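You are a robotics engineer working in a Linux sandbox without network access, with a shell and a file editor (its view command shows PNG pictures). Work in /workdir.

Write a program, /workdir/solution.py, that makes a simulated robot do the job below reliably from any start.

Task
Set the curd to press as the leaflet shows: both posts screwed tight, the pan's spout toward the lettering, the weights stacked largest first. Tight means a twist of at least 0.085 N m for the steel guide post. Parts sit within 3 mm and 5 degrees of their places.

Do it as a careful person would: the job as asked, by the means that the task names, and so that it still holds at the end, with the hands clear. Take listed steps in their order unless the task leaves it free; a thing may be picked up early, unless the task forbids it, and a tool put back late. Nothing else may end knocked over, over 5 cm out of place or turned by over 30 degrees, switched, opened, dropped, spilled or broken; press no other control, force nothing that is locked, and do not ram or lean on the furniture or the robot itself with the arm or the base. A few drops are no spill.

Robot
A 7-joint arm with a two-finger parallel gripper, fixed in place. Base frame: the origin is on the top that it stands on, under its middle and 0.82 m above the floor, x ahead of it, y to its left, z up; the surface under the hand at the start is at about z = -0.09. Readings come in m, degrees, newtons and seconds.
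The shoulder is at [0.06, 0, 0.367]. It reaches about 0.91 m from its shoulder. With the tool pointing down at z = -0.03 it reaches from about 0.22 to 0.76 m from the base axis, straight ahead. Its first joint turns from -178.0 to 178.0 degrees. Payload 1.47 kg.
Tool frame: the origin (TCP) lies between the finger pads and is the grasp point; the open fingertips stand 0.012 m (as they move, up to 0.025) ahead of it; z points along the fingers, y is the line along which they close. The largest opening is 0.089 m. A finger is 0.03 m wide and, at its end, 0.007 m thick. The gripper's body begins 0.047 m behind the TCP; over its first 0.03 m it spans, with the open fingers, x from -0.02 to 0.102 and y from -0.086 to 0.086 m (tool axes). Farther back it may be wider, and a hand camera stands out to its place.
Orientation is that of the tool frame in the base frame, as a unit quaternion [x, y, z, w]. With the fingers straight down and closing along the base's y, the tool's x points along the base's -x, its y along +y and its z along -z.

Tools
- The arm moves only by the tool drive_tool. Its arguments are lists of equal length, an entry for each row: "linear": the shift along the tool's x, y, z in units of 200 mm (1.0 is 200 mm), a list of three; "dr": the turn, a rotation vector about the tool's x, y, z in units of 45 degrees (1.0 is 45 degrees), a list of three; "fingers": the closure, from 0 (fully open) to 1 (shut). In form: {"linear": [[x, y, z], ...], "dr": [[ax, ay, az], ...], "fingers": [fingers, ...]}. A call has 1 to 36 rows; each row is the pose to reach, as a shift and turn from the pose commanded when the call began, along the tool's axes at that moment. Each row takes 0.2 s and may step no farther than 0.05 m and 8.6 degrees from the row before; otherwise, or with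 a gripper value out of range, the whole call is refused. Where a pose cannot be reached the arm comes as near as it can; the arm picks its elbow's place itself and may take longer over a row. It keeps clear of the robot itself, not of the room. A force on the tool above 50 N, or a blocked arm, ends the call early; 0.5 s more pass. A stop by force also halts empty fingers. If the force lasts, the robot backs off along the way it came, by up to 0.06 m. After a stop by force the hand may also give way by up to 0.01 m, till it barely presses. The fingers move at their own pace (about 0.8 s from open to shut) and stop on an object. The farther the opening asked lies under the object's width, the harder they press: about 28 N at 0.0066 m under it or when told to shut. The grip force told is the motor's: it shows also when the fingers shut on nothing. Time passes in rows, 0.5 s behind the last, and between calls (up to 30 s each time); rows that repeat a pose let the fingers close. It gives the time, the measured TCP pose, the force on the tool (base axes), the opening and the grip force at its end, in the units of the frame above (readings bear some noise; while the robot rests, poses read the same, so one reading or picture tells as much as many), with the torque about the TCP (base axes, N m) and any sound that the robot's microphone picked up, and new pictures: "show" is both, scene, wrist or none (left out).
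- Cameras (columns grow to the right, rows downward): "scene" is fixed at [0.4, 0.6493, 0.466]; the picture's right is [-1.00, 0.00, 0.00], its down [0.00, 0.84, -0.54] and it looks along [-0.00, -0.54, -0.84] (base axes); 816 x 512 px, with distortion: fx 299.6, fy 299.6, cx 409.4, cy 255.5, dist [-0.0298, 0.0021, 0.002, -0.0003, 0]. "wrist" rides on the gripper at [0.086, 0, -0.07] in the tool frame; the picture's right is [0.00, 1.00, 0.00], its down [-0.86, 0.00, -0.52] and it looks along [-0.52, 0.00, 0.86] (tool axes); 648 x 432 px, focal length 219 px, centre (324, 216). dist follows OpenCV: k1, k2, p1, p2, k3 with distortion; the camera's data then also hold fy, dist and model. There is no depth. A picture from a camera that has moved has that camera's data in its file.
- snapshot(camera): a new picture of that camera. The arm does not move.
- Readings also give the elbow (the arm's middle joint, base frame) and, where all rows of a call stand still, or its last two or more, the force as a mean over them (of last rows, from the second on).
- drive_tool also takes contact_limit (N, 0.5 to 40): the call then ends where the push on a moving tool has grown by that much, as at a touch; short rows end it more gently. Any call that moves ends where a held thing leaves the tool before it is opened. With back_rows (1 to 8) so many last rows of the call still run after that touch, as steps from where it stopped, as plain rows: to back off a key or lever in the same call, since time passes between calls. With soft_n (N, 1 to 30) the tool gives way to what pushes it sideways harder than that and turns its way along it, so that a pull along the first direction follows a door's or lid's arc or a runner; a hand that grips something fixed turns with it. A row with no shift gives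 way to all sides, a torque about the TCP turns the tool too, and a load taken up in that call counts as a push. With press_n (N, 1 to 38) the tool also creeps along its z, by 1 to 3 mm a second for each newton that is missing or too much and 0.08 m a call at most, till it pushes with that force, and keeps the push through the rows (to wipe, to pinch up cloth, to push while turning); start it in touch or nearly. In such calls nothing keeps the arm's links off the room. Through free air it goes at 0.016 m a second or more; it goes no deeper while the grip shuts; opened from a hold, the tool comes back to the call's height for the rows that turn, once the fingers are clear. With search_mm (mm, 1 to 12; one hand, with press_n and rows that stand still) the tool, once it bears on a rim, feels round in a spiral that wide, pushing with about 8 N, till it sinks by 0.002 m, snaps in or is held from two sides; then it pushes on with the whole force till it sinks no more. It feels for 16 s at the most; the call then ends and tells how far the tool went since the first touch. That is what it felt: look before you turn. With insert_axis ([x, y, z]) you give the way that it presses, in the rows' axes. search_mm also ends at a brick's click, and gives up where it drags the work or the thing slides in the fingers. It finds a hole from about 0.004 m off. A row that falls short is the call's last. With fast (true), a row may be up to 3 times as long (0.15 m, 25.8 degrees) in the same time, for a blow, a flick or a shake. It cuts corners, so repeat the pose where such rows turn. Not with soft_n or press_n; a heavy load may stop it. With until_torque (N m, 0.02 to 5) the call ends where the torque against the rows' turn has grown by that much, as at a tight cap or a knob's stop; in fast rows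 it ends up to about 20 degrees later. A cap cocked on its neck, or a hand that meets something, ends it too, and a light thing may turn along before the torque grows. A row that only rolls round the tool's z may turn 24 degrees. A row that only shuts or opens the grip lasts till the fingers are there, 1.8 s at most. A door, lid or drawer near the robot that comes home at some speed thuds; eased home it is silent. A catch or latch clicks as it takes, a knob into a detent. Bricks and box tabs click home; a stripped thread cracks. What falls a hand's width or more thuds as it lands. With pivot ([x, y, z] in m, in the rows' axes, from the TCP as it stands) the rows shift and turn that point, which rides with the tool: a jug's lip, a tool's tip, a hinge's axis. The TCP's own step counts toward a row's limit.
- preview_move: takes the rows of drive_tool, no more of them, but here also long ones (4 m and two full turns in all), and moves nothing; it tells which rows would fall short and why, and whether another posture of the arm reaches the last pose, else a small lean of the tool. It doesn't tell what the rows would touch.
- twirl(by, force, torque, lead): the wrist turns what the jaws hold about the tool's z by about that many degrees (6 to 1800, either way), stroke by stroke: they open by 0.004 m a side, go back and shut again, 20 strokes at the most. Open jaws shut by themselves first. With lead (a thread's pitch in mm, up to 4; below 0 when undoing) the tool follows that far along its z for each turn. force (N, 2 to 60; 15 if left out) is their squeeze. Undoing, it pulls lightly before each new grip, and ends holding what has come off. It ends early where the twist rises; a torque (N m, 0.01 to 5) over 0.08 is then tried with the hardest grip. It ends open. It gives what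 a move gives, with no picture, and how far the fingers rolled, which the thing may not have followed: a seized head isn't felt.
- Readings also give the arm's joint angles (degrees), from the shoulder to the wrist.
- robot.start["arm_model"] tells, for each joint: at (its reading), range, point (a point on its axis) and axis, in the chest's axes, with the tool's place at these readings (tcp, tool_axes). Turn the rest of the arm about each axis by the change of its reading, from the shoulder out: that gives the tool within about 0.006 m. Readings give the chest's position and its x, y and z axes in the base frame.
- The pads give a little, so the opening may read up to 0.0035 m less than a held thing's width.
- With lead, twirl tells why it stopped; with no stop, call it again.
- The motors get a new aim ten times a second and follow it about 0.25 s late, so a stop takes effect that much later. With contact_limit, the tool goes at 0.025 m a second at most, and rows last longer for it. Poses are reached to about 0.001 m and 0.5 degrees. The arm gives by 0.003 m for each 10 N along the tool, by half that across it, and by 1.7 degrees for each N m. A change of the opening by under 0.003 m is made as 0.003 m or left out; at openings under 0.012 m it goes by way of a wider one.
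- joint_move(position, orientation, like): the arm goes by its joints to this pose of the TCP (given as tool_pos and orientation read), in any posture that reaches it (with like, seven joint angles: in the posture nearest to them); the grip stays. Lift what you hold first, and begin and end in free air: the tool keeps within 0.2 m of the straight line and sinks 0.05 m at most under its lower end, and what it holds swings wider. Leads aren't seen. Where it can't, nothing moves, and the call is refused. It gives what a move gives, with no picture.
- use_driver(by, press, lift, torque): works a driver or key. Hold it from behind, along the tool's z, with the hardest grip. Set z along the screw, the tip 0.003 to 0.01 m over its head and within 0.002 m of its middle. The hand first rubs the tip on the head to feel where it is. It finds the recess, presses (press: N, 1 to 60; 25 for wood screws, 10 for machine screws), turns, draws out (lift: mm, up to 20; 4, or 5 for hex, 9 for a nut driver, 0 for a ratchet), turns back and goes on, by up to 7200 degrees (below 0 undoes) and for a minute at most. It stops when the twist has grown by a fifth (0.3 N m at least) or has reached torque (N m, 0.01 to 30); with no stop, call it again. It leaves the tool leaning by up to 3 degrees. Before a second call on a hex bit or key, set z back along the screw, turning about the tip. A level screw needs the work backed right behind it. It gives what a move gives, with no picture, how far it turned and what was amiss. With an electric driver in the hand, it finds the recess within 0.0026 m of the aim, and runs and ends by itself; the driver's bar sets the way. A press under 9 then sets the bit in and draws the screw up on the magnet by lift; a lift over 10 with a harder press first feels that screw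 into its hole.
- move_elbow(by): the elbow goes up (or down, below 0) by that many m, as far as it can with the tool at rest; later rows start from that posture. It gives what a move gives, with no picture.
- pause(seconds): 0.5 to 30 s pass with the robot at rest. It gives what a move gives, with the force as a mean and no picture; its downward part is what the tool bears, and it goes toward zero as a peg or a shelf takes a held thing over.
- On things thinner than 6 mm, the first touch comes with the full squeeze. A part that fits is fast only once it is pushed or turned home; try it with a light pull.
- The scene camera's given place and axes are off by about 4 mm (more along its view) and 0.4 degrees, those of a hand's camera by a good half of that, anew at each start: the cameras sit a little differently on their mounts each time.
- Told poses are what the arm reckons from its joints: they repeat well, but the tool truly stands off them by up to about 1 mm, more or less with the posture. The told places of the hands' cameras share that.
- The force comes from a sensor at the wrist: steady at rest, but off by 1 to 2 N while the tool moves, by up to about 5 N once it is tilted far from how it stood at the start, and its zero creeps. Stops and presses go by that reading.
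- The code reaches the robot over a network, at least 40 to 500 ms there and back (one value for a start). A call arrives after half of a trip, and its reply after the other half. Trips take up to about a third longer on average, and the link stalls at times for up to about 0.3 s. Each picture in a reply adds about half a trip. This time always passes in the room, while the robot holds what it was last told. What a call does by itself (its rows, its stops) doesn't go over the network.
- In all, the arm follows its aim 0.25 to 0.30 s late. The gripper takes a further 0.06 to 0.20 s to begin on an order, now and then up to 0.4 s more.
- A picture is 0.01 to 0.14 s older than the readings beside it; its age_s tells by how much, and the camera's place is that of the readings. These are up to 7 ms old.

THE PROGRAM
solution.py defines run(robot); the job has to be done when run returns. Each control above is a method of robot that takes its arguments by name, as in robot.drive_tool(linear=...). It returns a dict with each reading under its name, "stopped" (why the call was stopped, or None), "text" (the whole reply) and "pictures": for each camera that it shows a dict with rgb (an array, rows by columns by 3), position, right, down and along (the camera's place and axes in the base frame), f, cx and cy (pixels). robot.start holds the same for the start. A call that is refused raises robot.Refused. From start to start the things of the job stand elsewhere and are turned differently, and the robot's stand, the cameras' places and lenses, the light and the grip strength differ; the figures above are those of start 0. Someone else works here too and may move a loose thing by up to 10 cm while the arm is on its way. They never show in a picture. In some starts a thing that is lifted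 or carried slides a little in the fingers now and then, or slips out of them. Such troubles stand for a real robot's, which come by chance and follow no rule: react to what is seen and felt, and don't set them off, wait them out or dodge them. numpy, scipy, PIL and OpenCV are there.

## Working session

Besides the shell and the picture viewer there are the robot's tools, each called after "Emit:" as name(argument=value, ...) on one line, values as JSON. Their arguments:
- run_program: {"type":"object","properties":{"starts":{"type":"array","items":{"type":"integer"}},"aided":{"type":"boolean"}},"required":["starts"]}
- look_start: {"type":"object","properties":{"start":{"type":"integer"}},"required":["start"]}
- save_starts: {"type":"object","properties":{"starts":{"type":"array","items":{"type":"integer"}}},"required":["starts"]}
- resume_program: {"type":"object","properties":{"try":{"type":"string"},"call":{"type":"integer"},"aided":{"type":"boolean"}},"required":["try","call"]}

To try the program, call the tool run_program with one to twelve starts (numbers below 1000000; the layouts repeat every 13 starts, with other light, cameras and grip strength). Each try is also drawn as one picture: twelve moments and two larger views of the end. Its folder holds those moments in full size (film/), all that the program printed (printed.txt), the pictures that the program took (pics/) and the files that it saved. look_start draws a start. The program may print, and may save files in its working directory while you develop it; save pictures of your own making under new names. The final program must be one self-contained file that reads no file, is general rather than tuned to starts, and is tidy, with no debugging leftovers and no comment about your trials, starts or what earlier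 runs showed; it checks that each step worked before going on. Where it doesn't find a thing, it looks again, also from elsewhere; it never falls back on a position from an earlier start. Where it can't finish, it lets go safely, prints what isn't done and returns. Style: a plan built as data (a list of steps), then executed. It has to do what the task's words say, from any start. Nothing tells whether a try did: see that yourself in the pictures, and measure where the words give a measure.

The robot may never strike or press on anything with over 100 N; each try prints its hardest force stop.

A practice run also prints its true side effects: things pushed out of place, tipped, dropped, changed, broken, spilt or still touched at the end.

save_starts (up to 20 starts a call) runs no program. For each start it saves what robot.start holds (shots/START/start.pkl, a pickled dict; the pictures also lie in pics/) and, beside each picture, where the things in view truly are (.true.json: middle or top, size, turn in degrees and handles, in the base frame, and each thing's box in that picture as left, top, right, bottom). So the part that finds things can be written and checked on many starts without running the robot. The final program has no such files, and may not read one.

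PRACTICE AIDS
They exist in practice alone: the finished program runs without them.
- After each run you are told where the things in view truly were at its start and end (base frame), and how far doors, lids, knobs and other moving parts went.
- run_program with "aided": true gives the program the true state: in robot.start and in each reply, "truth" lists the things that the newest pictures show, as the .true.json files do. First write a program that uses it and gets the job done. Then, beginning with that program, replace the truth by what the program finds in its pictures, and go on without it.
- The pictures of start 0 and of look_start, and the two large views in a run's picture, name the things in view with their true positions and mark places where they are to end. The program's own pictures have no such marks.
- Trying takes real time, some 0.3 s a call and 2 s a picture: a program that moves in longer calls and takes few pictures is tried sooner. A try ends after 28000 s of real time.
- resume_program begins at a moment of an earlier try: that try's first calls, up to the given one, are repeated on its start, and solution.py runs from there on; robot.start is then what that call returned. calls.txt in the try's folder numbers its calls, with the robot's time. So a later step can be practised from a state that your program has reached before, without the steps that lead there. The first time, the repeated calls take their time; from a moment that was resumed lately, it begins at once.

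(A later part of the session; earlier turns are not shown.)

```bash
cd /workdir && cat src/30_arm* src/40_vision*
```

```text
# ---------------------------------------------------------------- the robot's body

OPEN = 0.0889
CAMERA, SIGHT = np.array([0.086, 0.0, -0.07]), np.array([-0.516, 0.0, 0.857])
STAND = [block((-140, 140), (-220, 220), (0, 100)), rod(65, (100, 400), x=60)]


def fingertip(width):
    """How far the fingertips stand ahead of the TCP at this opening."""
    return np.sqrt(0.055 ** 2 - (width / 2 - 0.009) ** 2) - 0.030


def finger_solids(width):
    gap, tip = width / 2 / MM, fingertip(width) / MM
    return [solid for side in (-1, 1) for solid in (
        block((-15, 15), (side * gap, side * (gap + 8)), (tip - 22, tip)),
        block((-16, 16), (side * gap, side * (gap + 16)), (tip - 42, tip - 22)),
        block((-17, 17), (side * (gap + 4), side * (gap + 34)), (tip - 58, tip - 42)),
        block((-19, 19), (side * 20, side * max(gap + 42, 66)), (-95, tip - 58)))]


HAND_BODY = [block((-21, 21), (-50, 50), (-70, -47)), block((-30, 30), (-50, 50), (-100, -70)),
             block((-38, 38), (-50, 50), (-170, -100)), block((72, 110), (-16, 16), (-100, -58)),
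             block((35, 75), (-8, 8), (-135, -90)), block((-62, -30), (-20, 20), (-130, -88))]


class Arm:
    """Kinematics of the arm, with the elbow kept on top."""

    def __init__(self, start):
        model = start["arm_model"]
        chest = Pose(np.array(start["chest position"]), np.array(start["chest axes"]).T)
        self.zero, self.range = np.radians(model["at"]), np.radians(model["range"])
        self.points = chest.place(model["point"])
        self.axes = unit(np.array(model["axis"])) @ chest.R.T
        tool_axes = Rotation.from_matrix(np.array(model["tool_axes"]).T).as_matrix()
        self.tool = chest @ Pose(np.array(model["tcp"]), tool_axes)
        self.shoulder = self.points[0]

    def polar(self, p):
        """Bearing and distance of a place, seen from above the shoulder."""
        x, y = (p - self.shoulder)[:2]
        return np.arctan2(y, x), np.hypot(x, y)

    def at_polar(self, bearing, distance, z):
        return np.r_[self.shoulder[:2], z] + distance * heading(bearing)

    def forward(self, q):
        R, t = np.eye(3), np.zeros(3)
        points, axes = np.empty((7, 3)), np.empty((7, 3))
        for i in range(7):
            points[i], axes[i] = R @ self.points[i] + t, R @ self.axes[i]
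            R = R @ turn(self.axes[i] * (q[i] - self.zero[i]))
            t = points[i] - R @ self.points[i]
        return Pose(t, R) @ self.tool, points, axes

    def posture(self, pose):
        """Joint angles for a tool pose, with arm and forearm rolled least; None where it is out of easy reach."""
        bearing, distance = self.polar(pose.p)
        q = np.array([bearing, 2.2 * distance - 0.4, 0, 3.5 - 3.2 * distance, 0, 0.6, 0])
        q[6] = wrap(self.forward(q)[0].yaw - pose.yaw)
        rolls, ease = np.array([0, 0, 1, 0, 1, 0, 0]), np.array([10, 10, 1, 10, 1, 10, 10])
        for _ in range(30):
            tool, points, axes = self.forward(q)
            error = np.r_[pose.p - tool.p, 0.3 * cv2.Rodrigues(pose.R @ tool.R.T)[0].ravel()]
            J = np.vstack([np.cross(axes, tool.p - points).T, 0.3 * axes.T])
            back = -0.7 * rolls * q
            step = back + ease * (J.T @ np.linalg.solve((J * ease) @ J.T + 1e-5 * np.eye(6), error - J @ back))
            if np.linalg.norm(error) < 0.3 * MM and np.abs(step).max() < DEG:
                q[6] = wrap(q[6])
                inside = np.all(np.abs(q - self.range.mean(1)) < np.ptp(self.range, axis=1) / 2 - 4 * DEG)
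                return q if inside and q[3] > 33 * DEG and np.abs(rolls * q).max() < 75 * DEG else None
            q += step * min(1, 0.4 / np.abs(step).max())
            q[3] = max(q[3], 28 * DEG)
        return None

    def can_rise(self, pose, by):
        """Whether the tool can go straight up from a pose, with little roll of arm and forearm."""
        low, high = self.posture(pose), self.posture(pose.shifted(by * UP))
        return low is not None and high is not None and np.abs(high - low)[[2, 4]].max() < 25 * DEG

    def links(self, q):
        """Centres and radii of balls that cover the upper arm, the forearm and the wrist."""
        _, points, axes = self.forward(q)
        forearm, wrist, flange = points[4] - 0.26 * axes[4], points[4], points[6]
        side, motor = wrist - 0.055 * axes[5], flange - 0.09 * axes[6]
        links = [(points[1], points[2], 0.06), (points[2], points[3], 0.06), (points[3], forearm, 0.055),
                 (forearm, wrist, 0.055), (side - 0.09 * axes[4], side, 0.045),
                 (wrist, motor, 0.055), (motor, flange, 0.045)]
        return np.vstack([np.linspace(a, b, 6) for a, b, _ in links]), np.repeat([radius for *_, radius in links], 6)


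# ---------------------------------------------------------------- seeing

def camera_axes(picture):
    return Rotation.from_matrix(np.array([picture["right"], picture["down"], picture["along"]]).T).as_matrix()


def tint(rgb):
    logs = np.log(rgb + 4)
    return np.stack([logs[..., 0] - logs[..., 1], logs[..., 2] - logs[..., 1], logs[..., 1]], -1)


def likeness(tints, colour):
    """From 1 for the same colour to 0 for quite another."""
    return 1 / (1 + ((tints - np.float32(colour)) ** 2) @ np.float32([0.11 ** -2, 0.14 ** -2, 0.55 ** -2]))


class Grid:
    """The cells of a level square; columns run along x, rows along y."""

    def __init__(self, centre, half, cell):
        self.cell, self.size = cell, 2 * int(half / cell) + 1
        self.corner = centre[:2] - cell * (self.size // 2)

    def place(self, row, column, z):
        return np.r_[self.corner + self.cell * np.array([column, row]), z]

    def pixels(self, points):
        return (points[..., :2] - self.corner) / self.cell


def sample(image, pixels, how=cv2.INTER_LINEAR):
    if not len(pixels):
        return np.zeros(pixels.shape[:-1] + image.shape[2:], image.dtype)
    grid = pixels.reshape(len(pixels), -1, 2).astype(np.float32)
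    return cv2.remap(image, grid, None, how).reshape(pixels.shape[:-1] + image.shape[2:])


class View:
    """A picture from the hand's camera, with the hand itself masked out."""

    def __init__(self, picture, tool, width, mount):
        self.image = cv2.GaussianBlur(picture["rgb"].astype(np.float32), (0, 0), 0.6)
        self.told = Pose(tool.p, camera_axes(picture))
        self.focal, self.centre = picture["f"], np.array([picture["cx"], picture["cy"]]) - 0.5
        self.tool, self.mount = tool, mount
        self.free = np.ones(self.image.shape[:2], np.uint8)
        for solid in finger_solids(width) + HAND_BODY[:1]:
            self.paint(self.free, solid.at(tool), 1.5 * MM, 0)
        self.free[:3] = self.free[-3:] = self.free[:, :3] = self.free[:, -3:] = 0

    @property
    def camera(self):
        return self.told @ self.mount

    def project(self, points):
        local = self.camera.local(points)
        return self.focal * local[..., :2] / np.maximum(local[..., 2:], 0.005) + self.centre

    def paint(self, mask, solid, margin, value):
        outline = self.project(Solid(solid.pose, solid.half + margin, solid.round).skin(0.03))
        cv2.fillConvexPoly(mask, cv2.convexHull(outline.astype(np.int32)), value)

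    def without(self, solids):
        """The same view with these solids masked out."""
        view = copy(self)
        view.free = self.free.copy()
        for solid in solids:
            self.paint(view.free, solid, 6 * MM, 0)
        return view

    def shows(self, points, solids=()):
        seen = sample(self.free, self.project(points), cv2.INTER_NEAREST) > 0
        for solid in solids:
            seen &= ~solid.hides(points, self.camera.p)
        return seen

    def flatten(self, image, grid, z):
        """The image laid on the grid at height z, and how well each cell is seen."""
        camera = self.camera
        plane = np.c_[np.eye(3, 2) * grid.cell, grid.place(0, 0, z) - camera.p]
        warp = np.array([[self.focal, 0, self.centre[0]], [0, self.focal, self.centre[1]], [0, 0, 1]]) @ camera.R.T @ plane
        flat, free = (cv2.warpPerspective(layer, warp, (grid.size, grid.size), flags=how | cv2.WARP_INVERSE_MAP)
                      for layer, how in ((image, cv2.INTER_LINEAR), (self.free, cv2.INTER_NEAREST)))
        x, y = np.float32(plane[:2, 2:] + grid.cell * np.arange(grid.size))
        ahead = np.float32(camera.R[:, 2])
        free = cv2.erode(free, None) * (ahead[0] * x + ahead[1] * y[:, None] + ahead[2] * np.float32(plane[2, 2]) > 0)
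        return flat, free * np.float32(0.1) / (x ** 2 + y[:, None] ** 2 + np.float32(plane[2, 2] ** 2))

    def edges_of(self, form, others=()):
        """The edges of a placed shape that this picture should show."""
        edges = form.contour(self.camera.p)
        return edges[self.shows(edges[:, :3], form.solids + list(others))]

    def crossings(self, edges):
        pixels = self.project(edges[:, :3])
        along = unit(self.project(edges[:, :3] + 0.1 * MM * edges[:, 3:]) - pixels + 1e-9)
        return pixels, along, along[:, ::-1] * (1, -1)

    def match(self, edges, reach):
        """For model edges: the pixel offset to the picture's edge, its strength and its gradient in space."""
        pixels, along, across = self.crossings(edges)
        steps = np.arange(-reach - 1, reach + 1.01, 0.5)
        spots = pixels[:, None] + steps[:, None] * across[:, None]
        profile = sum(sample(self.image, spots + k * along[:, None]) for k in (-1, 0, 1)) / 3
        slope = np.linalg.norm(profile[:, 2:] - profile[:, :-2], axis=-1)
        before, peak, after = slope[:, :-2], slope[:, 1:-1], slope[:, 2:]
        merit = np.sqrt(peak) * ((peak >= before) & (peak > after)) / (1 + (steps[2:-2] / reach) ** 2)
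        best = np.arange(len(edges)), merit.argmax(1)
        bend = np.minimum(before[best] - 2 * peak[best] + after[best], -1e-6)
        offset = steps[2:-2][best[1]] + 0.25 * np.clip((before[best] - after[best]) / bend, -1, 1)
        strength = np.where(merit[best] > 0, peak[best] ** 2 / (peak[best] ** 2 + 5.0 ** 2), 0)
        local = self.camera.local(edges[:, :3])
        gradient = np.c_[across, -(across * local[:, :2]).sum(1) / local[:, 2]] * self.focal / local[:, 2:]
        return offset, strength, gradient @ self.camera.R.T

    def support(self, edges):
        """For model edges: near 1 where the picture has such an edge, near 0 on average elsewhere."""
        pixels, along, across = self.crossings(edges)
        over, beside = (((sample(self.image, pixels + 0.7 * way) - sample(self.image, pixels - 0.7 * way)) ** 2).sum(-1)
                        for way in (across, along))
        return (over - beside) / (over + beside + 8.0 ** 2)


def fit(views, form, pose, spread, reaches, others=(), mount=None):
    """Move a shape onto the pictures' edges.

    Spread tells how far it may be off, along and about its own axes. A mount that is given is corrected too.
    """
    stiffness = np.r_[np.asarray(spread), [4 * MM] * 3, [0.4 * DEG] * 3] ** -2.0
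    size, moved = 12 if mount else 6, np.zeros(12)
    for reach in reaches:
        normal, pull = np.diag(stiffness), -stiffness * moved
        placed = form.at(pose)
        for view in views:
            edges, camera = view.edges_of(placed, others), view.camera
            if len(edges):
                offset, strength, gradient = view.match(edges, reach)
                weight = 0.2 * strength / (1 + (offset / (0.25 * reach + 0.15)) ** 2) ** 2
                J = np.hstack([gradient @ pose.R, np.cross(edges[:, :3] - pose.p, gradient) @ pose.R,
                               -gradient @ camera.R, -np.cross(edges[:, :3] - camera.p, gradient) @ camera.R])
                normal += J.T @ (J * weight[:, None])
                pull += J.T @ (weight * offset)
        step = np.linalg.solve(normal[:size, :size], pull[:size])
        moved[:size] += step
        pose = pose @ Pose(step[:3], turn(step[3:6]))
        if mount:
            mount.p, mount.R = mount.place(step[6:9]), mount.R @ turn(step[9:])
    return pose


def explore(views, form, pose, spread, judge, rounds, others=()):
    """Fit a shape from many starts about pose, closing in on the best. Returns the judge's mark and that pose."""
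    draw, found = np.random.default_rng(0), []
    for k, count in enumerate(rounds):
        centres = [entry[1] for entry in found[:3]] or [pose]
        for n in range(count):
            offset = spread * draw.uniform(-2, 2, 6) * (draw.random(6) < 0.55) * 0.45 ** k
            start = centres[n % len(centres)] @ Pose(offset[:3], turn(offset[3:]))
            fitted = fit(views, form, start, 0.4 * spread, (8, 5, 3, 2), others)
            found.append((judge(fitted), fitted))
        found.sort(key=mark, reverse=True)
    return found[0]


def mark(entry):
    return entry[0]


def agreement(views, form, table, others=()):
    """How well a placed shape explains the pictures: by its edges, and by its colour."""
    support, weights = [[0.0] * 10], [[1.0] * 10]
    colours, kinds = np.unique(form.spots[:, 3:], axis=0, return_inverse=True)
    alike, counts = np.zeros(len(colours)), np.ones(len(colours))
    for view in views:
        edges = view.edges_of(form, others)
        support.append(view.support(edges))
        weights.append(0.1 / ((edges[:, :3] - view.camera.p) ** 2).sum(1))
        seen = view.shows(form.spots[:, :3], form.solids + list(others))
        tints = tint(sample(view.image, view.project(form.spots[seen, :3]))) - table
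        np.add.at(alike, kinds.ravel()[seen], likeness(tints, form.spots[seen, 3:]))
        np.add.at(counts, kinds.ravel()[seen], 1)
    edges = np.average(np.concatenate(support), weights=np.concatenate(weights))
    return edges, np.prod(alike / counts) ** (1 / len(colours))


class Scan:
    """Edge directions and colours of level slices through the scene, averaged over some views."""

    def __init__(self, views, grid, level, table):
        self.views, self.grid, self.level, self.table = views, grid, level, table
        self.images = [cv2.GaussianBlur(v.image, (0, 0), 0.4 * grid.cell * v.focal / (v.camera.p[2] - level))
                       for v in views]
        self.slices = {}

    def slice(self, height, colour=None):
        """The likeness to a colour or, without one, the doubled edge angle as two layers."""
        key = round(height / (2 * MM)), colour
        if key not in self.slices:
            total, weight = 0, np.float32(0.15)
            for view, image in zip(self.views, self.images):
                flat, seen = view.flatten(image, self.grid, self.level + height)
                if colour:
                    layers = likeness(tint(flat) - self.table, colour)[None]
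                else:
                    gx, gy = (cv2.Sobel(flat, -1, *way, scale=0.25) for way in ((1, 0), (0, 1)))
                    layers = np.stack([gy * gy - gx * gx, -2 * gx * gy]) @ np.ones(3, np.float32)
                    layers /= np.hypot(*layers) + 12 ** 2
                total, weight = total + layers * seen, weight + seen
            self.slices[key] = total / weight
        return self.slices[key]

    def candidates(self, form, count):
        """The likeliest poses of a shape that stands on the table."""
        grid, size = self.grid, self.grid.size
        edges = form.edges[np.abs(form.edges[:, 5]) < 0.45]
        edges = edges[::1 + len(edges) // 100]
        pad = int(max(form.radius, np.abs(form.spots[:, :2]).max() * 1.5) / grid.cell) + 2
        padded = {}

        def layers(row, colour=None):
            whole = self.slice(row[2], colour)
            if id(whole) not in padded:
                padded[id(whole)] = np.pad(whole, ((0, 0), (pad, pad), (pad, pad)))
            i, j = pad + np.round(row[1::-1] / grid.cell).astype(int)
            return padded[id(whole)][:, i:i + size, j:j + size]

        best, best_yaw = np.zeros((2, size, size), np.float32)
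        for yaw in np.linspace(0, form.symmetry, 1 + int(form.symmetry * form.radius / (2 * grid.cell)), endpoint=False):
            turned = Shape([], edges, form.spots).at(upright(np.zeros(3), yaw))
            lines = np.zeros_like(best)
            for row in turned.edges:
                double = 2 * np.arctan2(row[4], row[3])
                for layer, share in zip(layers(row), (np.cos(double), np.sin(double))):
                    cv2.scaleAdd(layer, share / len(edges), lines, lines)
            score = lines * sum(layers(row, tuple(row[3:]))[0] for row in turned.spots) ** 2
            best_yaw[score > best] = yaw
            best = np.maximum(best, score)
        peaks = np.argwhere((best == ndimage.maximum_filter(best, 9)) & (best > 0))
        peaks = peaks[np.argsort(-best[tuple(peaks.T)])[:count]]
        return [upright(grid.place(i, j, self.level), best_yaw[i, j]) for i, j in peaks]


def find_table(views, centre, top):
    """The height below top at which the views' wood grain agrees best, and the wood's colour."""
    grid = Grid(centre, 0.55, 4 * MM)
    grains, woods = [], []
    for view in views:
        tints = tint(view.image)
        wood = (likeness(tints, (0.165, -0.33, 5.2)) > 0.35) & (view.free > 0)
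        grain = cv2.GaussianBlur(tints[..., 2], (0, 0), 1.2) - cv2.GaussianBlur(tints[..., 2], (0, 0), 4)
        grains.append(np.tanh(grain / 0.01) * ndimage.binary_erosion(wood, iterations=3))
        woods.append(tints[wood])

    def accord(z):
        flats = np.array([np.prod([flat, seen > 0], axis=0) for flat, seen in
                          (view.flatten(grain, grid, z) for view, grain in zip(views, grains))])
        return (flats.sum(0) ** 2).sum() / ((flats ** 2).sum() + 1)

    rough = max(np.arange(top - 0.45, top, 6 * MM), key=accord)
    return max(rough + np.arange(-6, 7) * MM, key=accord), np.median(np.vstack(woods), axis=0)


class Relief:
    """Whatever else stands about: the low space through which no view sees the table or a known thing."""

    def __init__(self, views, grid, level, table, known):
        self.grid, self.level, self.step = grid, level, 0.01
        masks = []
        for view in views:
            bare = (likeness(tint(view.image) - table, WOOD) > 0.45).astype(np.uint8)
            for solid in known:
                view.paint(bare, solid, 5 * MM, 1)
            masks.append(cv2.morphologyEx(bare, cv2.MORPH_CLOSE, np.ones((5, 5))))
        filled = np.zeros((18, grid.size, grid.size), bool)
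        for k in range(13):
            flats = [view.flatten(mask, grid, level + k * self.step) for view, mask in zip(views, masks)]
            through = sum(flat * seen for flat, seen in flats)
            filled[k] = through == 0
            if k == 0:
                self.ground = grid.cell * ndimage.distance_transform_edt(through > 0.7 * sum(seen for _, seen in flats))
            filled[k] &= filled[k - 1] if k else ndimage.binary_opening(filled[0])
        inside, outside = (ndimage.distance_transform_edt(part, (self.step, grid.cell, grid.cell))
                           for part in (filled, ~filled))
        self.distances = outside - inside

    def distance(self, points):
        points = np.atleast_2d(points)
        layers = (points[:, 2] - self.level) / self.step
        near = ndimage.map_coordinates(self.distances, [layers, *self.grid.pixels(points).T[::-1]], order=1, mode="nearest")
        return near + self.step * np.maximum(layers - len(self.distances), 0)

    def room(self, points):
        """How far the table is sure to reach round these points."""
        return sample(self.ground.astype(np.float32), self.grid.pixels(points))


def lettering(view, base, side):
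    """How much the middle of a long side of the base is marked, compared with its ends; None if it is not in view."""
    x, z = np.meshgrid(np.arange(-90, 90.0), np.arange(6, 14.0))
    points = base.place(np.stack([x, np.full_like(x, 65 * side), z], -1) * MM)
    seen = view.shows(points.reshape(-1, 3), [s.at(base) for s in BASE.solids]).reshape(x.shape).all(0)
    middle, ends = seen & (np.abs(x[0]) < 36), seen & (np.abs(x[0]) > 46)
    if middle.sum() < 50 or ends.sum() < 40:
        return None
    shade = tint(sample(view.image, view.project(points)))[..., 2].mean(0)
    ripple = np.abs(shade - ndimage.gaussian_filter1d(shade, 4))
    return shade[middle].mean() - np.median(shade[ends]) + 4 * (np.median(ripple[middle]) - np.median(ripple[ends]))
```

```bash
cd /workdir && cat src/50_bench* src/60_hand*
```

```text
# ---------------------------------------------------------------- the things and where they are

def spread(level, up, lean, yaw):
    """How far a thing may be off, in millimetres and degrees."""
    return np.r_[np.array([level, level, up]) * MM, np.array([lean, lean, yaw]) * DEG]


ON_TABLE, PROPPED, ANYHOW = spread(10, 0.7, 0.1, 5), spread(10, 5, 3, 5), spread(10, 5, 6, 6)
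# In the fingers: along the pads, across them and up, then about these three.
HELD = np.array([1.5 * MM, 0.6 * MM, 0.7 * MM, 0.4 * DEG, 1.2 * DEG, 1.5 * DEG])
SLID = np.array([2.5 * MM, 0.6 * MM, 11 * MM, 0.6 * DEG, 11 * DEG, 4 * DEG])
# The merit that it takes to find a thing, and to confirm it where it is known to be.
SEEN, FAINT = 0.42, 0.28


def slant(tool):
    """The cost of not pointing straight down."""
    return tool.lean / (10 * DEG) + (tool.lean / (45 * DEG)) ** 2


@dataclass
class Grip:
    """How a part is taken, in millimetres in its own frame.

    The fingers close on it at height or, if it has fallen over, at one of the spare heights. Their tips pass that point by depth, but
    stay above lowest. A soft part is held at a set opening.
    """
    width: float
    height: float
    depth: float
    lowest: float = 3.0
    spare: tuple = ()
    opening: float = 0.0
    places: tuple = tuple((0, 0, yaw, 0.0) for yaw in range(0, 360, 15))

    @property
    def approach(self):
        return min(OPEN, (self.width + 21) * MM)

    @property
    def parting(self):
        return (self.width + 12) * MM

    @property
    def shut(self):
        return self.opening or self.width

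    def grasps(self, tilt, pose, level):
        """Tool poses in the frame of a part at pose, at this tilt to it and clear of what it rests on, after their costs."""
        for rank, height in enumerate(pose.fallen and self.spare or [self.height]):
            depth = min(self.depth, (height - self.lowest - 15 * abs(np.sin(tilt))) / np.cos(tilt)) * MM
            for x, y, yaw, cost in self.places if depth > 0 else ():
                grasp = Pose(np.array([x, y, height]) * MM, pointing_down(yaw * DEG, tilt))
                sideways, across, down = -(pose @ grasp).R[2]
                if down > 0.55 and abs(across) < 0.25:
                    below = pose.place(grasp.p)[2] - level
                    below = min(below, max(self.width / 2, 10) * MM) if pose.fallen else below
                    back = fingertip(self.width * MM) - min(depth, (below - 2.2 * MM - 15 * MM * abs(sideways)) / down)
                    yield cost + 2 * rank + 15 * abs(across) + slant(pose @ grasp), grasp @ Pose(-back * UP)


def pan_walls():
    """Places on the pan's walls, clear of its corners and its spout."""
    return tuple((*(turn(wall * DEG * UP) @ (along, 46.6, 0))[:2], wall + flip, abs(along) / 10)
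                 for wall in (0, 90, 180, 270) for flip in (0, 180)
                 for along in ((-27, 27) if wall == 180 else (-26, -13, 0, 13, 26)))


@dataclass(eq=False)
class Thing:
    """Its pose is None till it is found. Its seat is its pose on the base, once it is set.

    Toppled is the angle by which it lies when it has fallen over; lost is where it left the fingers.
    A reversible part serves either way up.
    """
    name: str
    shape: Shape
    grip: Grip = None
    cell: float = 2 * MM
    toppled: float = None
    reversible: bool = False
    leeway: np.ndarray = field(default_factory=ON_TABLE.copy)
    pose: Pose = None
    seat: Pose = None
    lost: np.ndarray = None

    @property
    def form(self):
        return self.shape.at(self.pose)

    def rests(self):
        """The ways it may come to rest, as poses over a level surface's origin."""
        rests = [Pose(np.zeros(3))]
        if self.toppled:
            lying = self.shape.at(Pose(np.zeros(3), turn([self.toppled * DEG, 0, 0])))
            rests.append(Pose(-np.r_[lying.middle[:2], lying.edges[:, 2].min()], turn([self.toppled * DEG, 0, 0])))
        return rests


def make_things():
    across_bar = tuple((0, 0, yaw, abs(np.cos(yaw * DEG))) for yaw in range(0, 360, 15))
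    things = [Thing("base", BASE, cell=3 * MM), Thing("rack", RACK, cell=3 * MM), Thing("curd stand", COASTER),
              Thing("pan", PAN, Grip(2.7, 15, 7, lowest=6.5, places=pan_walls()), cell=3 * MM),
              Thing("curd", CURD, Grip(51, 26, 14, lowest=9, opening=45), toppled=90, reversible=True, leeway=spread(10, 2, 4, 1)),
              Thing("hoop", HOOP, Grip(61, 57, 13, spare=(57, 40)), toppled=90, reversible=True),
              Thing("follower", FOLLOWER, Grip(26, 43, 13, lowest=14), toppled=106.5),
              Thing("bar", BAR, Grip(12, 80, 15, lowest=18, spare=(50, 70, 88), places=across_bar), cell=3 * MM, toppled=101),
              Thing("large weight", LARGE, Grip(58, 24, 4.5), toppled=90, reversible=True),
              Thing("medium weight", MEDIUM, Grip(50, 15, 8), toppled=90, reversible=True),
              Thing("small weight", SMALL, Grip(42, 14, 8), toppled=90, reversible=True)]
    things += [Thing(name, POST, Grip(16, 134, 17, spare=(88, 68, 108, 48, 138, 22)), toppled=90, leeway=spread(3, 0.2, 0.5, 1))
               for name in ("first post", "second post")]
    things += [Thing(name, LEAFLET, cell=5 * MM, leeway=spread(10, 2, 1, 5)) for name in ("leaflet", "other leaflet")]
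    return {thing.name: thing for thing in things}


class Bench:
    """What is known of the table and the things on it."""

    def __init__(self, start):
        picture = start["pictures"]["wrist"]
        self.mount = Pose((np.array(picture["position"]) - start["tool_pos"]) @ camera_axes(picture))
        self.level, self.table, self.relief = start["tool_pos"][2] - 0.24, None, None
        self.things, self.first_views = make_things(), []
        self.base, self.rack = self.things["base"], self.things["rack"]

    def all_of(self, form):
        return [thing for thing in self.things.values() if thing.shape is form]

    def rack_holes(self):
        return [upright(self.rack.pose.place([x * MM, 0, 8 * MM])) for x in RACK_HOLES]

    def stands(self, thing):
        """Whether a part is upright and down on the table, its stand or its rack."""
        return thing.pose.lean < 8 * DEG and thing.pose.p[2] < self.level + 15 * MM

    def solids(self, *but):
        there = [t for t in self.things.values() if t.pose and t.lost is None and t not in but]
        return [solid.at(t.pose) for t in there for solid in t.shape.solids]

    def obstacles(self, *but):
        """The clutter first, which is only roughly known, then the table and the things."""
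        table = Solid(Pose((self.level - 1) * UP), np.array([3.0, 3.0, 1.0]))
        return [self.relief or table, table] + self.solids(*but)

    def merit(self, thing, pose, views):
        """From 0 to 1: how well the views bear out that the thing is at pose."""
        form = thing.shape.at(pose)
        if pose.fallen:
            form.spots = form.flank()
        edges, colour = agreement(views, form, self.table, self.solids(thing))
        return edges * np.sqrt(colour)

    def refine(self, thing, pose, views, leeway):
        """The best supported pose near the given one, after its merit."""
        frame = Pose(pose.place(thing.shape.middle))
        inside = frame.inverse() @ pose
        form, others = thing.shape.at(inside), self.solids(thing)

        def judge(fitted):
            return self.merit(thing, fitted @ inside, views)

        frame = fit(views, form, frame, leeway, (8, 6, 4, 3, 2, 2), others)
        best = judge(frame), frame
        if 0.22 < best[0] < 0.55:
            near = np.minimum(leeway, 1.5 * thing.cell / np.repeat([1, form.radius], 3))
            tries = (24, 12, 6) if leeway is ANYHOW else (8,)
            best = max(best, explore(views, form, frame, leeway if leeway is ANYHOW else near, judge, tries, others), key=mark)
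        return best[0], best[1] @ inside

    def taken(self, thing, pose):
        """Whether a pose sinks into the table or clashes with a thing that the part does not fit into."""
        form = thing.shape.at(pose)
        points = np.vstack([s.skin(0.03) for s in form.solids] + [s.pose.p for s in form.solids])
        nested = {POST: [self.rack], RACK: self.all_of(POST)}.get(thing.shape, [])
        foot = form.edges[:, 2].min() - self.level
        if foot > 15 * MM and not pose.fallen:
            nested += [t for t in self.things.values() if t is self.base or t.seat and t.shape is not thing.shape]
        return foot < -5 * MM or any(
            other.distance(points).min() < -5 * MM or any(s.distance(other.pose.p) < -5 * MM for s in form.solids)
            for other in self.solids(thing, *nested))

    def search(self, things, views, centre, half, least=SEEN):
        """Look for things that stand on the table about centre, the best supported first. Returns those not found."""
        scans, fits, found = {}, {}, []
        for thing in things:
            if thing.cell not in scans:
                scans[thing.cell] = Scan(views, Grid(centre, half, thing.cell), self.level, self.table)
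            if thing.shape not in fits:
                starts = scans[thing.cell].candidates(thing.shape, 25 if thing.shape is LEAFLET else 4)
                fits[thing.shape] = [self.refine(thing, pose, views, thing.leeway) for pose in starts + [thing.pose] if pose]
            found += [(merit, thing, pose) for merit, pose in fits[thing.shape]]
        missing = list(things)
        for merit, thing, pose in sorted(found, key=mark, reverse=True):
            if thing in missing and merit > least and not self.taken(thing, pose):
                thing.pose = pose
                missing.remove(thing)
        return missing

    def seek(self, thing, views, centre, half, hints):
        """Look for a part that may have fallen over, or onto something. Returns its merit, pose and leeway.

        What the first views already showed at a place does not count.
        """
        views = [view.without(s for t in self.all_of(LEAFLET) if t.pose for s in t.form.solids) for view in views]
        grid, starts = Grid(centre, half, max(thing.cell, half / 200)), [(pose, ON_TABLE) for pose in [thing.pose] + hints]
        for height in np.array([0, 12, 24, 34]) * MM:
            scan = Scan(views, grid, self.level + height, self.table)
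            for rest in thing.rests():
                poses = scan.candidates(thing.shape.at(rest).from_above() if rest.fallen else thing.shape, 3 if height else 8)
                starts += [(pose @ rest, PROPPED if height else ON_TABLE) for pose in poses]

        def tried(start, leeway):
            merit, pose = self.refine(thing, start, views, leeway)
            old = 1 if self.taken(thing, pose) else max(0, self.merit(thing, pose, self.first_views))
            return merit - old - 0.06 * (leeway is not ON_TABLE), pose, leeway

        found = sorted((tried(*start) for start in starts), key=mark, reverse=True)
        if found[0][0] < 0.6:
            found += [tried(pose, ANYHOW) for _, pose, _ in found[:4]]
        return max(found, key=mark)

    def in_fingers(self, thing, hold, view, width):
        """How well the view shows a held part, and its pose in the tool's frame."""
        across = view.tool.R[:, 1]
        along = unit(np.cross(across, UP))
        pads = Pose(view.tool.place((fingertip(width) - 0.01) * UP), np.c_[along, across, np.cross(along, across)])
        inside = pads.inverse() @ view.tool @ hold
        form = thing.shape.at(inside).squeezed(thing.grip.shut / thing.grip.width)

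        def judge(fitted):
            moved = pads.inverse() @ fitted
            doubt = 0.02 * np.abs(np.r_[moved.p, turn_of(moved.R)] / SLID).sum() + 0.03 * max(moved.p[2] / MM, 0)
            return agreement([view], form.at(fitted), self.table)[0] - doubt

        fitted = fit([view], form, pads, HELD, (6, 4, 3, 2, 2))
        best = judge(fitted), fitted
        if best[0] < 0.7:
            slid = explore([view], form, pads @ Pose(-0.011 * UP), SLID, judge, (90, 30, 12))
            if slid[0] > best[0] + 0.08 and not close(slid[1], pads, 3, 3):
                best = slid
        return best[0], view.tool.inverse() @ best[1] @ inside

    def press(self):
        """The base with all that is set on it, as one shape."""
        return sum((t.shape.at(t.seat) for t in self.things.values() if t.seat), BASE)

    def follow_press(self, views, starts, hidden_by=()):
        """The base's pose as the views have it near one of the starts, or None. The parts on it follow."""
        shape = self.press()
        poses = [fit(views, shape, start, spread(3, 0.7, 0.1, 1), (8, 6, 4, 3, 2, 2), hidden_by) for start in starts]
        edges, pose = max(((agreement(views, form.at(p), self.table, [*shape.at(p).solids, *hidden_by])[0], p)
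                           for p in poses for form in (shape, BASE)), key=mark)
        if edges < 0.5:
            return None
        self.base.pose = upright(np.r_[pose.p[:2], self.level], pose.yaw)
        for thing in self.things.values():
            if thing.seat:
                thing.pose = self.base.pose @ thing.seat
        return pose


# ---------------------------------------------------------------- moving

def plumb(a, b):
    """Whether one pose lies straight over the other, turned alike."""
    return np.hypot(*(a.p - b.p)[:2]) < 3 * MM and np.linalg.norm(turn_of(a.R.T @ b.R)) < 2 * DEG


class Hand:
    """Moves the tool clear of what the bench is known to hold, and takes pictures."""

    def __init__(self, robot, bench):
        self.robot, self.bench, self.arm = robot, bench, Arm(robot.start)
        self.reading = robot.start
        self.aim = self.pose
        self.asked = OPEN
        self.held, self.hold = None, None
        self.shunned = []

    @property
    def pose(self):
        return Pose(np.array(self.reading["tool_pos"]), Rotation.from_quat(self.reading["orientation"]).as_matrix())

    @property
    def width(self):
        return self.reading["width"]

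    @property
    def stopped(self):
        return self.reading["stopped"] or ""

    @property
    def empty(self):
        return self.width < 1 * MM or self.reading["grasp_force"] < 0.6

    def call(self, control, aim=None, **arguments):
        """Run a control of the robot. Tells whether the tool stands at aim afterwards."""
        try:
            self.reading = getattr(self.robot, control)(**arguments)
            if "left the tool" in self.stopped:
                self.reading = self.robot.pause(seconds=1)
        except self.robot.Refused as refusal:
            raise Trouble(f"{control} was refused: {refusal}") from None
        arrived = bool(aim) and not self.stopped and close(aim, self.pose, 4, 2)
        self.aim = aim if arrived else self.pose
        if self.held and self.empty:
            self.held.lost = (self.pose @ self.hold).p
            self.release()
            raise Trouble("it slipped out of the fingers")
        return arrived

    def rows(self, poses, **options):
        steps = [self.aim.inverse() @ pose for pose in poses]
        return self.call("drive_tool", poses[-1], linear=[(s.p / 0.2).tolist() for s in steps],
                         dr=[(turn_of(s.R) / (45 * DEG)).tolist() for s in steps],
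                         fingers=[float(np.clip(1 - self.asked / OPEN, 0, 1))] * len(steps), show="none", **options)

    def slide(self, goal, step=15 * MM, **options):
        """A straight move. Tells whether it got there."""
        shift, twist = goal.p - self.aim.p, turn_of(goal.R @ self.aim.R.T)
        count = int(min(35, max(np.linalg.norm(shift) / step, np.linalg.norm(twist) / (4 * DEG))) + 1)
        shares = (np.arange(count) + 1) / count
        return self.rows([Pose(self.aim.p + k * shift, turn(k * twist) @ self.aim.R) for k in shares], **options)

    def rise(self, by, **options):
        return self.slide(self.aim.shifted(by * UP), **options)

    def jaws(self, width):
        self.asked = float(np.clip(width, 0, OPEN))
        self.rows([self.aim] * 3)

    def release(self):
        thing, self.held = self.held, None
        self.jaws(thing.grip.parting)

    def look(self):
        picture = self.robot.snapshot(camera="wrist")["pictures"]["wrist"]
        return View(picture, self.pose, self.width, self.bench.mount)

    def skin(self, width, load=()):
        """Points over the hand and its load, in the tool's frame."""
        return np.vstack([s.skin(8 * MM) for s in finger_solids(width) + HAND_BODY + list(load)])

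    def gaps(self, q, skin, obstacles):
        """The distance of hand and arm from each obstacle, and from the robot's stand."""
        points = self.arm.forward(q)[0].place(skin)
        balls, radii = self.arm.links(q)
        middle = (points.min(0) + points.max(0)) / 2
        extent = np.linalg.norm(points - middle, axis=1).max()
        gaps = []
        for solid, first in [(s, 0) for s in obstacles] + [(s, -12) for s in STAND]:
            gap = (solid.distance(balls[first:]) - radii[first:]).min()
            near = solid.distance(middle) < extent + 0.03
            gaps.append(min(gap, solid.distance(points).min()) if near else gap)
        return np.array(gaps)

    def cost(self, pose, skin, obstacles, least):
        """How cramped a tool pose is; infinite where it is out of reach or too near a known thing."""
        q = self.arm.posture(pose)
        if q is None:
            return np.inf
        gaps = self.gaps(q, skin, obstacles)
        if gaps[1:].min() < least:
            return np.inf
        crowding = np.clip(1 - gaps / 0.025, 0, 2) ** 2
        failures = sum(close(pose, Pose(np.r_[bad.p[:2], pose.p[2]], bad.R), 30, 25) for bad in self.shunned)
        return 4 * crowding[2:].sum() + crowding[0] + q ** 2 @ (0, 0, 3, 0, 1, 0, 0.1) + 10 * failures

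    def shun(self, pose, why):
        """Note that a tool pose gave trouble, so that another is chosen the next time."""
        self.shunned.append(pose)
        return Trouble(why)

    def raised(self, pose, level):
        """A pose within reach over the given one, at this level; the pose itself if there is none."""
        bearing, distance = self.arm.polar(pose.p)
        for out, R in ((distance, pose.R), (np.clip(distance, 0.27, 0.66), pose.R),
                       (np.clip(distance, 0.27, 0.66), pointing_down(pose.yaw))):
            via = Pose(self.arm.at_polar(bearing, out, level), R)
            if level > pose.p[2] + 2 * MM and self.arm.posture(via) is not None:
                return via
        return pose

    def route(self, goal, margin):
        """Poses to pass on the lowest way to goal that keeps the margin, or None."""
        start, end = (self.pose, np.radians(self.reading["joint angles"])), (goal, self.arm.posture(goal))
        if end[1] is None:
            return None
        skin = self.skin(self.width, self.held.shape.at(self.hold).solids if self.held else ())
        obstacles, marks = self.bench.obstacles(self.held), np.array([np.zeros(3), CAMERA])
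        ends = [(pose.place(marks), self.gaps(q, skin, obstacles) - 3 * MM) for pose, q in (start, end)]

        def free(q):
            """Right over an end, the hand may come as near to things as it does there."""
            here = self.arm.forward(q)[0].place(marks)
            needed = [gaps + 0.3 * np.hypot(*(here - there).T[:2]).max() for there, gaps in ends]
            return np.all(self.gaps(q, skin, obstacles) > np.minimum(np.minimum(*needed), margin))

        def clear(first, second):
            (a, qa), (b, qb) = first, second
            if plumb(a, b):
                way = [self.arm.posture(Pose(p, b.R)) for p in np.linspace(a.p, b.p, 2 + int(abs(a.p[2] - b.p[2]) / 0.03))]
                return all(q is not None and free(q) for q in way[1:])
            way = np.linspace(qa, qb, 2 + int(np.abs((qb - qa) * (1, 1, 1, 1, 0.5, 0.5, 0.4)).max() / (2 * DEG)))
            tcp = np.array([self.arm.forward(q)[0].p for q in way])
            return tcp[:, 2].min() > min(a.p[2], b.p[2]) - 0.04 and all(map(free, way[1:])) \
                and np.linalg.norm(tcp - np.linspace(a.p, b.p, len(tcp)), axis=1).max() < 0.17

        if clear(start, end):
            return [goal]
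        for level in np.arange(min(self.pose.p[2], goal.p[2]) + 0.025, self.bench.level + 0.52, 0.025):
            up, over = [[(top, self.arm.posture(top))] if top is not pose else []
                        for pose in (start[0], goal) for top in [self.raised(pose, level)]]
            halfway = self.raised(self.arm.forward((([start] + up)[-1][1] + (over + [end])[0][1]) / 2)[0], level)
            for between in ([], [(halfway, self.arm.posture(halfway))]):
                stops = [start] + up + between + over + [end]
                if all(q is not None for _, q in stops) and all(map(clear, stops, stops[1:])):
                    return [pose for pose, _ in stops[1:]]
        return None

    def swing(self, goal):
        """Go to goal by the joints, with the elbow on top."""
        return self.call("joint_move", goal, position=goal.p.tolist(),
                         orientation=Rotation.from_matrix(goal.R).as_quat().tolist(),
                         like=np.degrees(self.arm.posture(goal)).tolist())

    def stops(self, goal):
        for margin in (0.035, 0.02, 0.008):
            stops = self.route(goal, margin)
            if stops:
                return stops
        raise self.shun(goal, "there is no clear way")

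    def go(self, stop):
        """One leg of a route; short legs and those straight down stop at a touch."""
        if plumb(self.aim, stop) and stop.p[2] > self.aim.p[2]:
            arrived = self.slide(stop)
        elif plumb(self.aim, stop) or close(self.aim, stop, 40, 15):
            arrived = self.slide(stop, step=5 * MM, contact_limit=6)
        else:
            arrived = self.swing(stop)
        if not arrived:
            raise self.shun(stop, "a move ended early")

    def travel(self, goal):
        for stop in self.stops(goal):
            self.go(stop)
```

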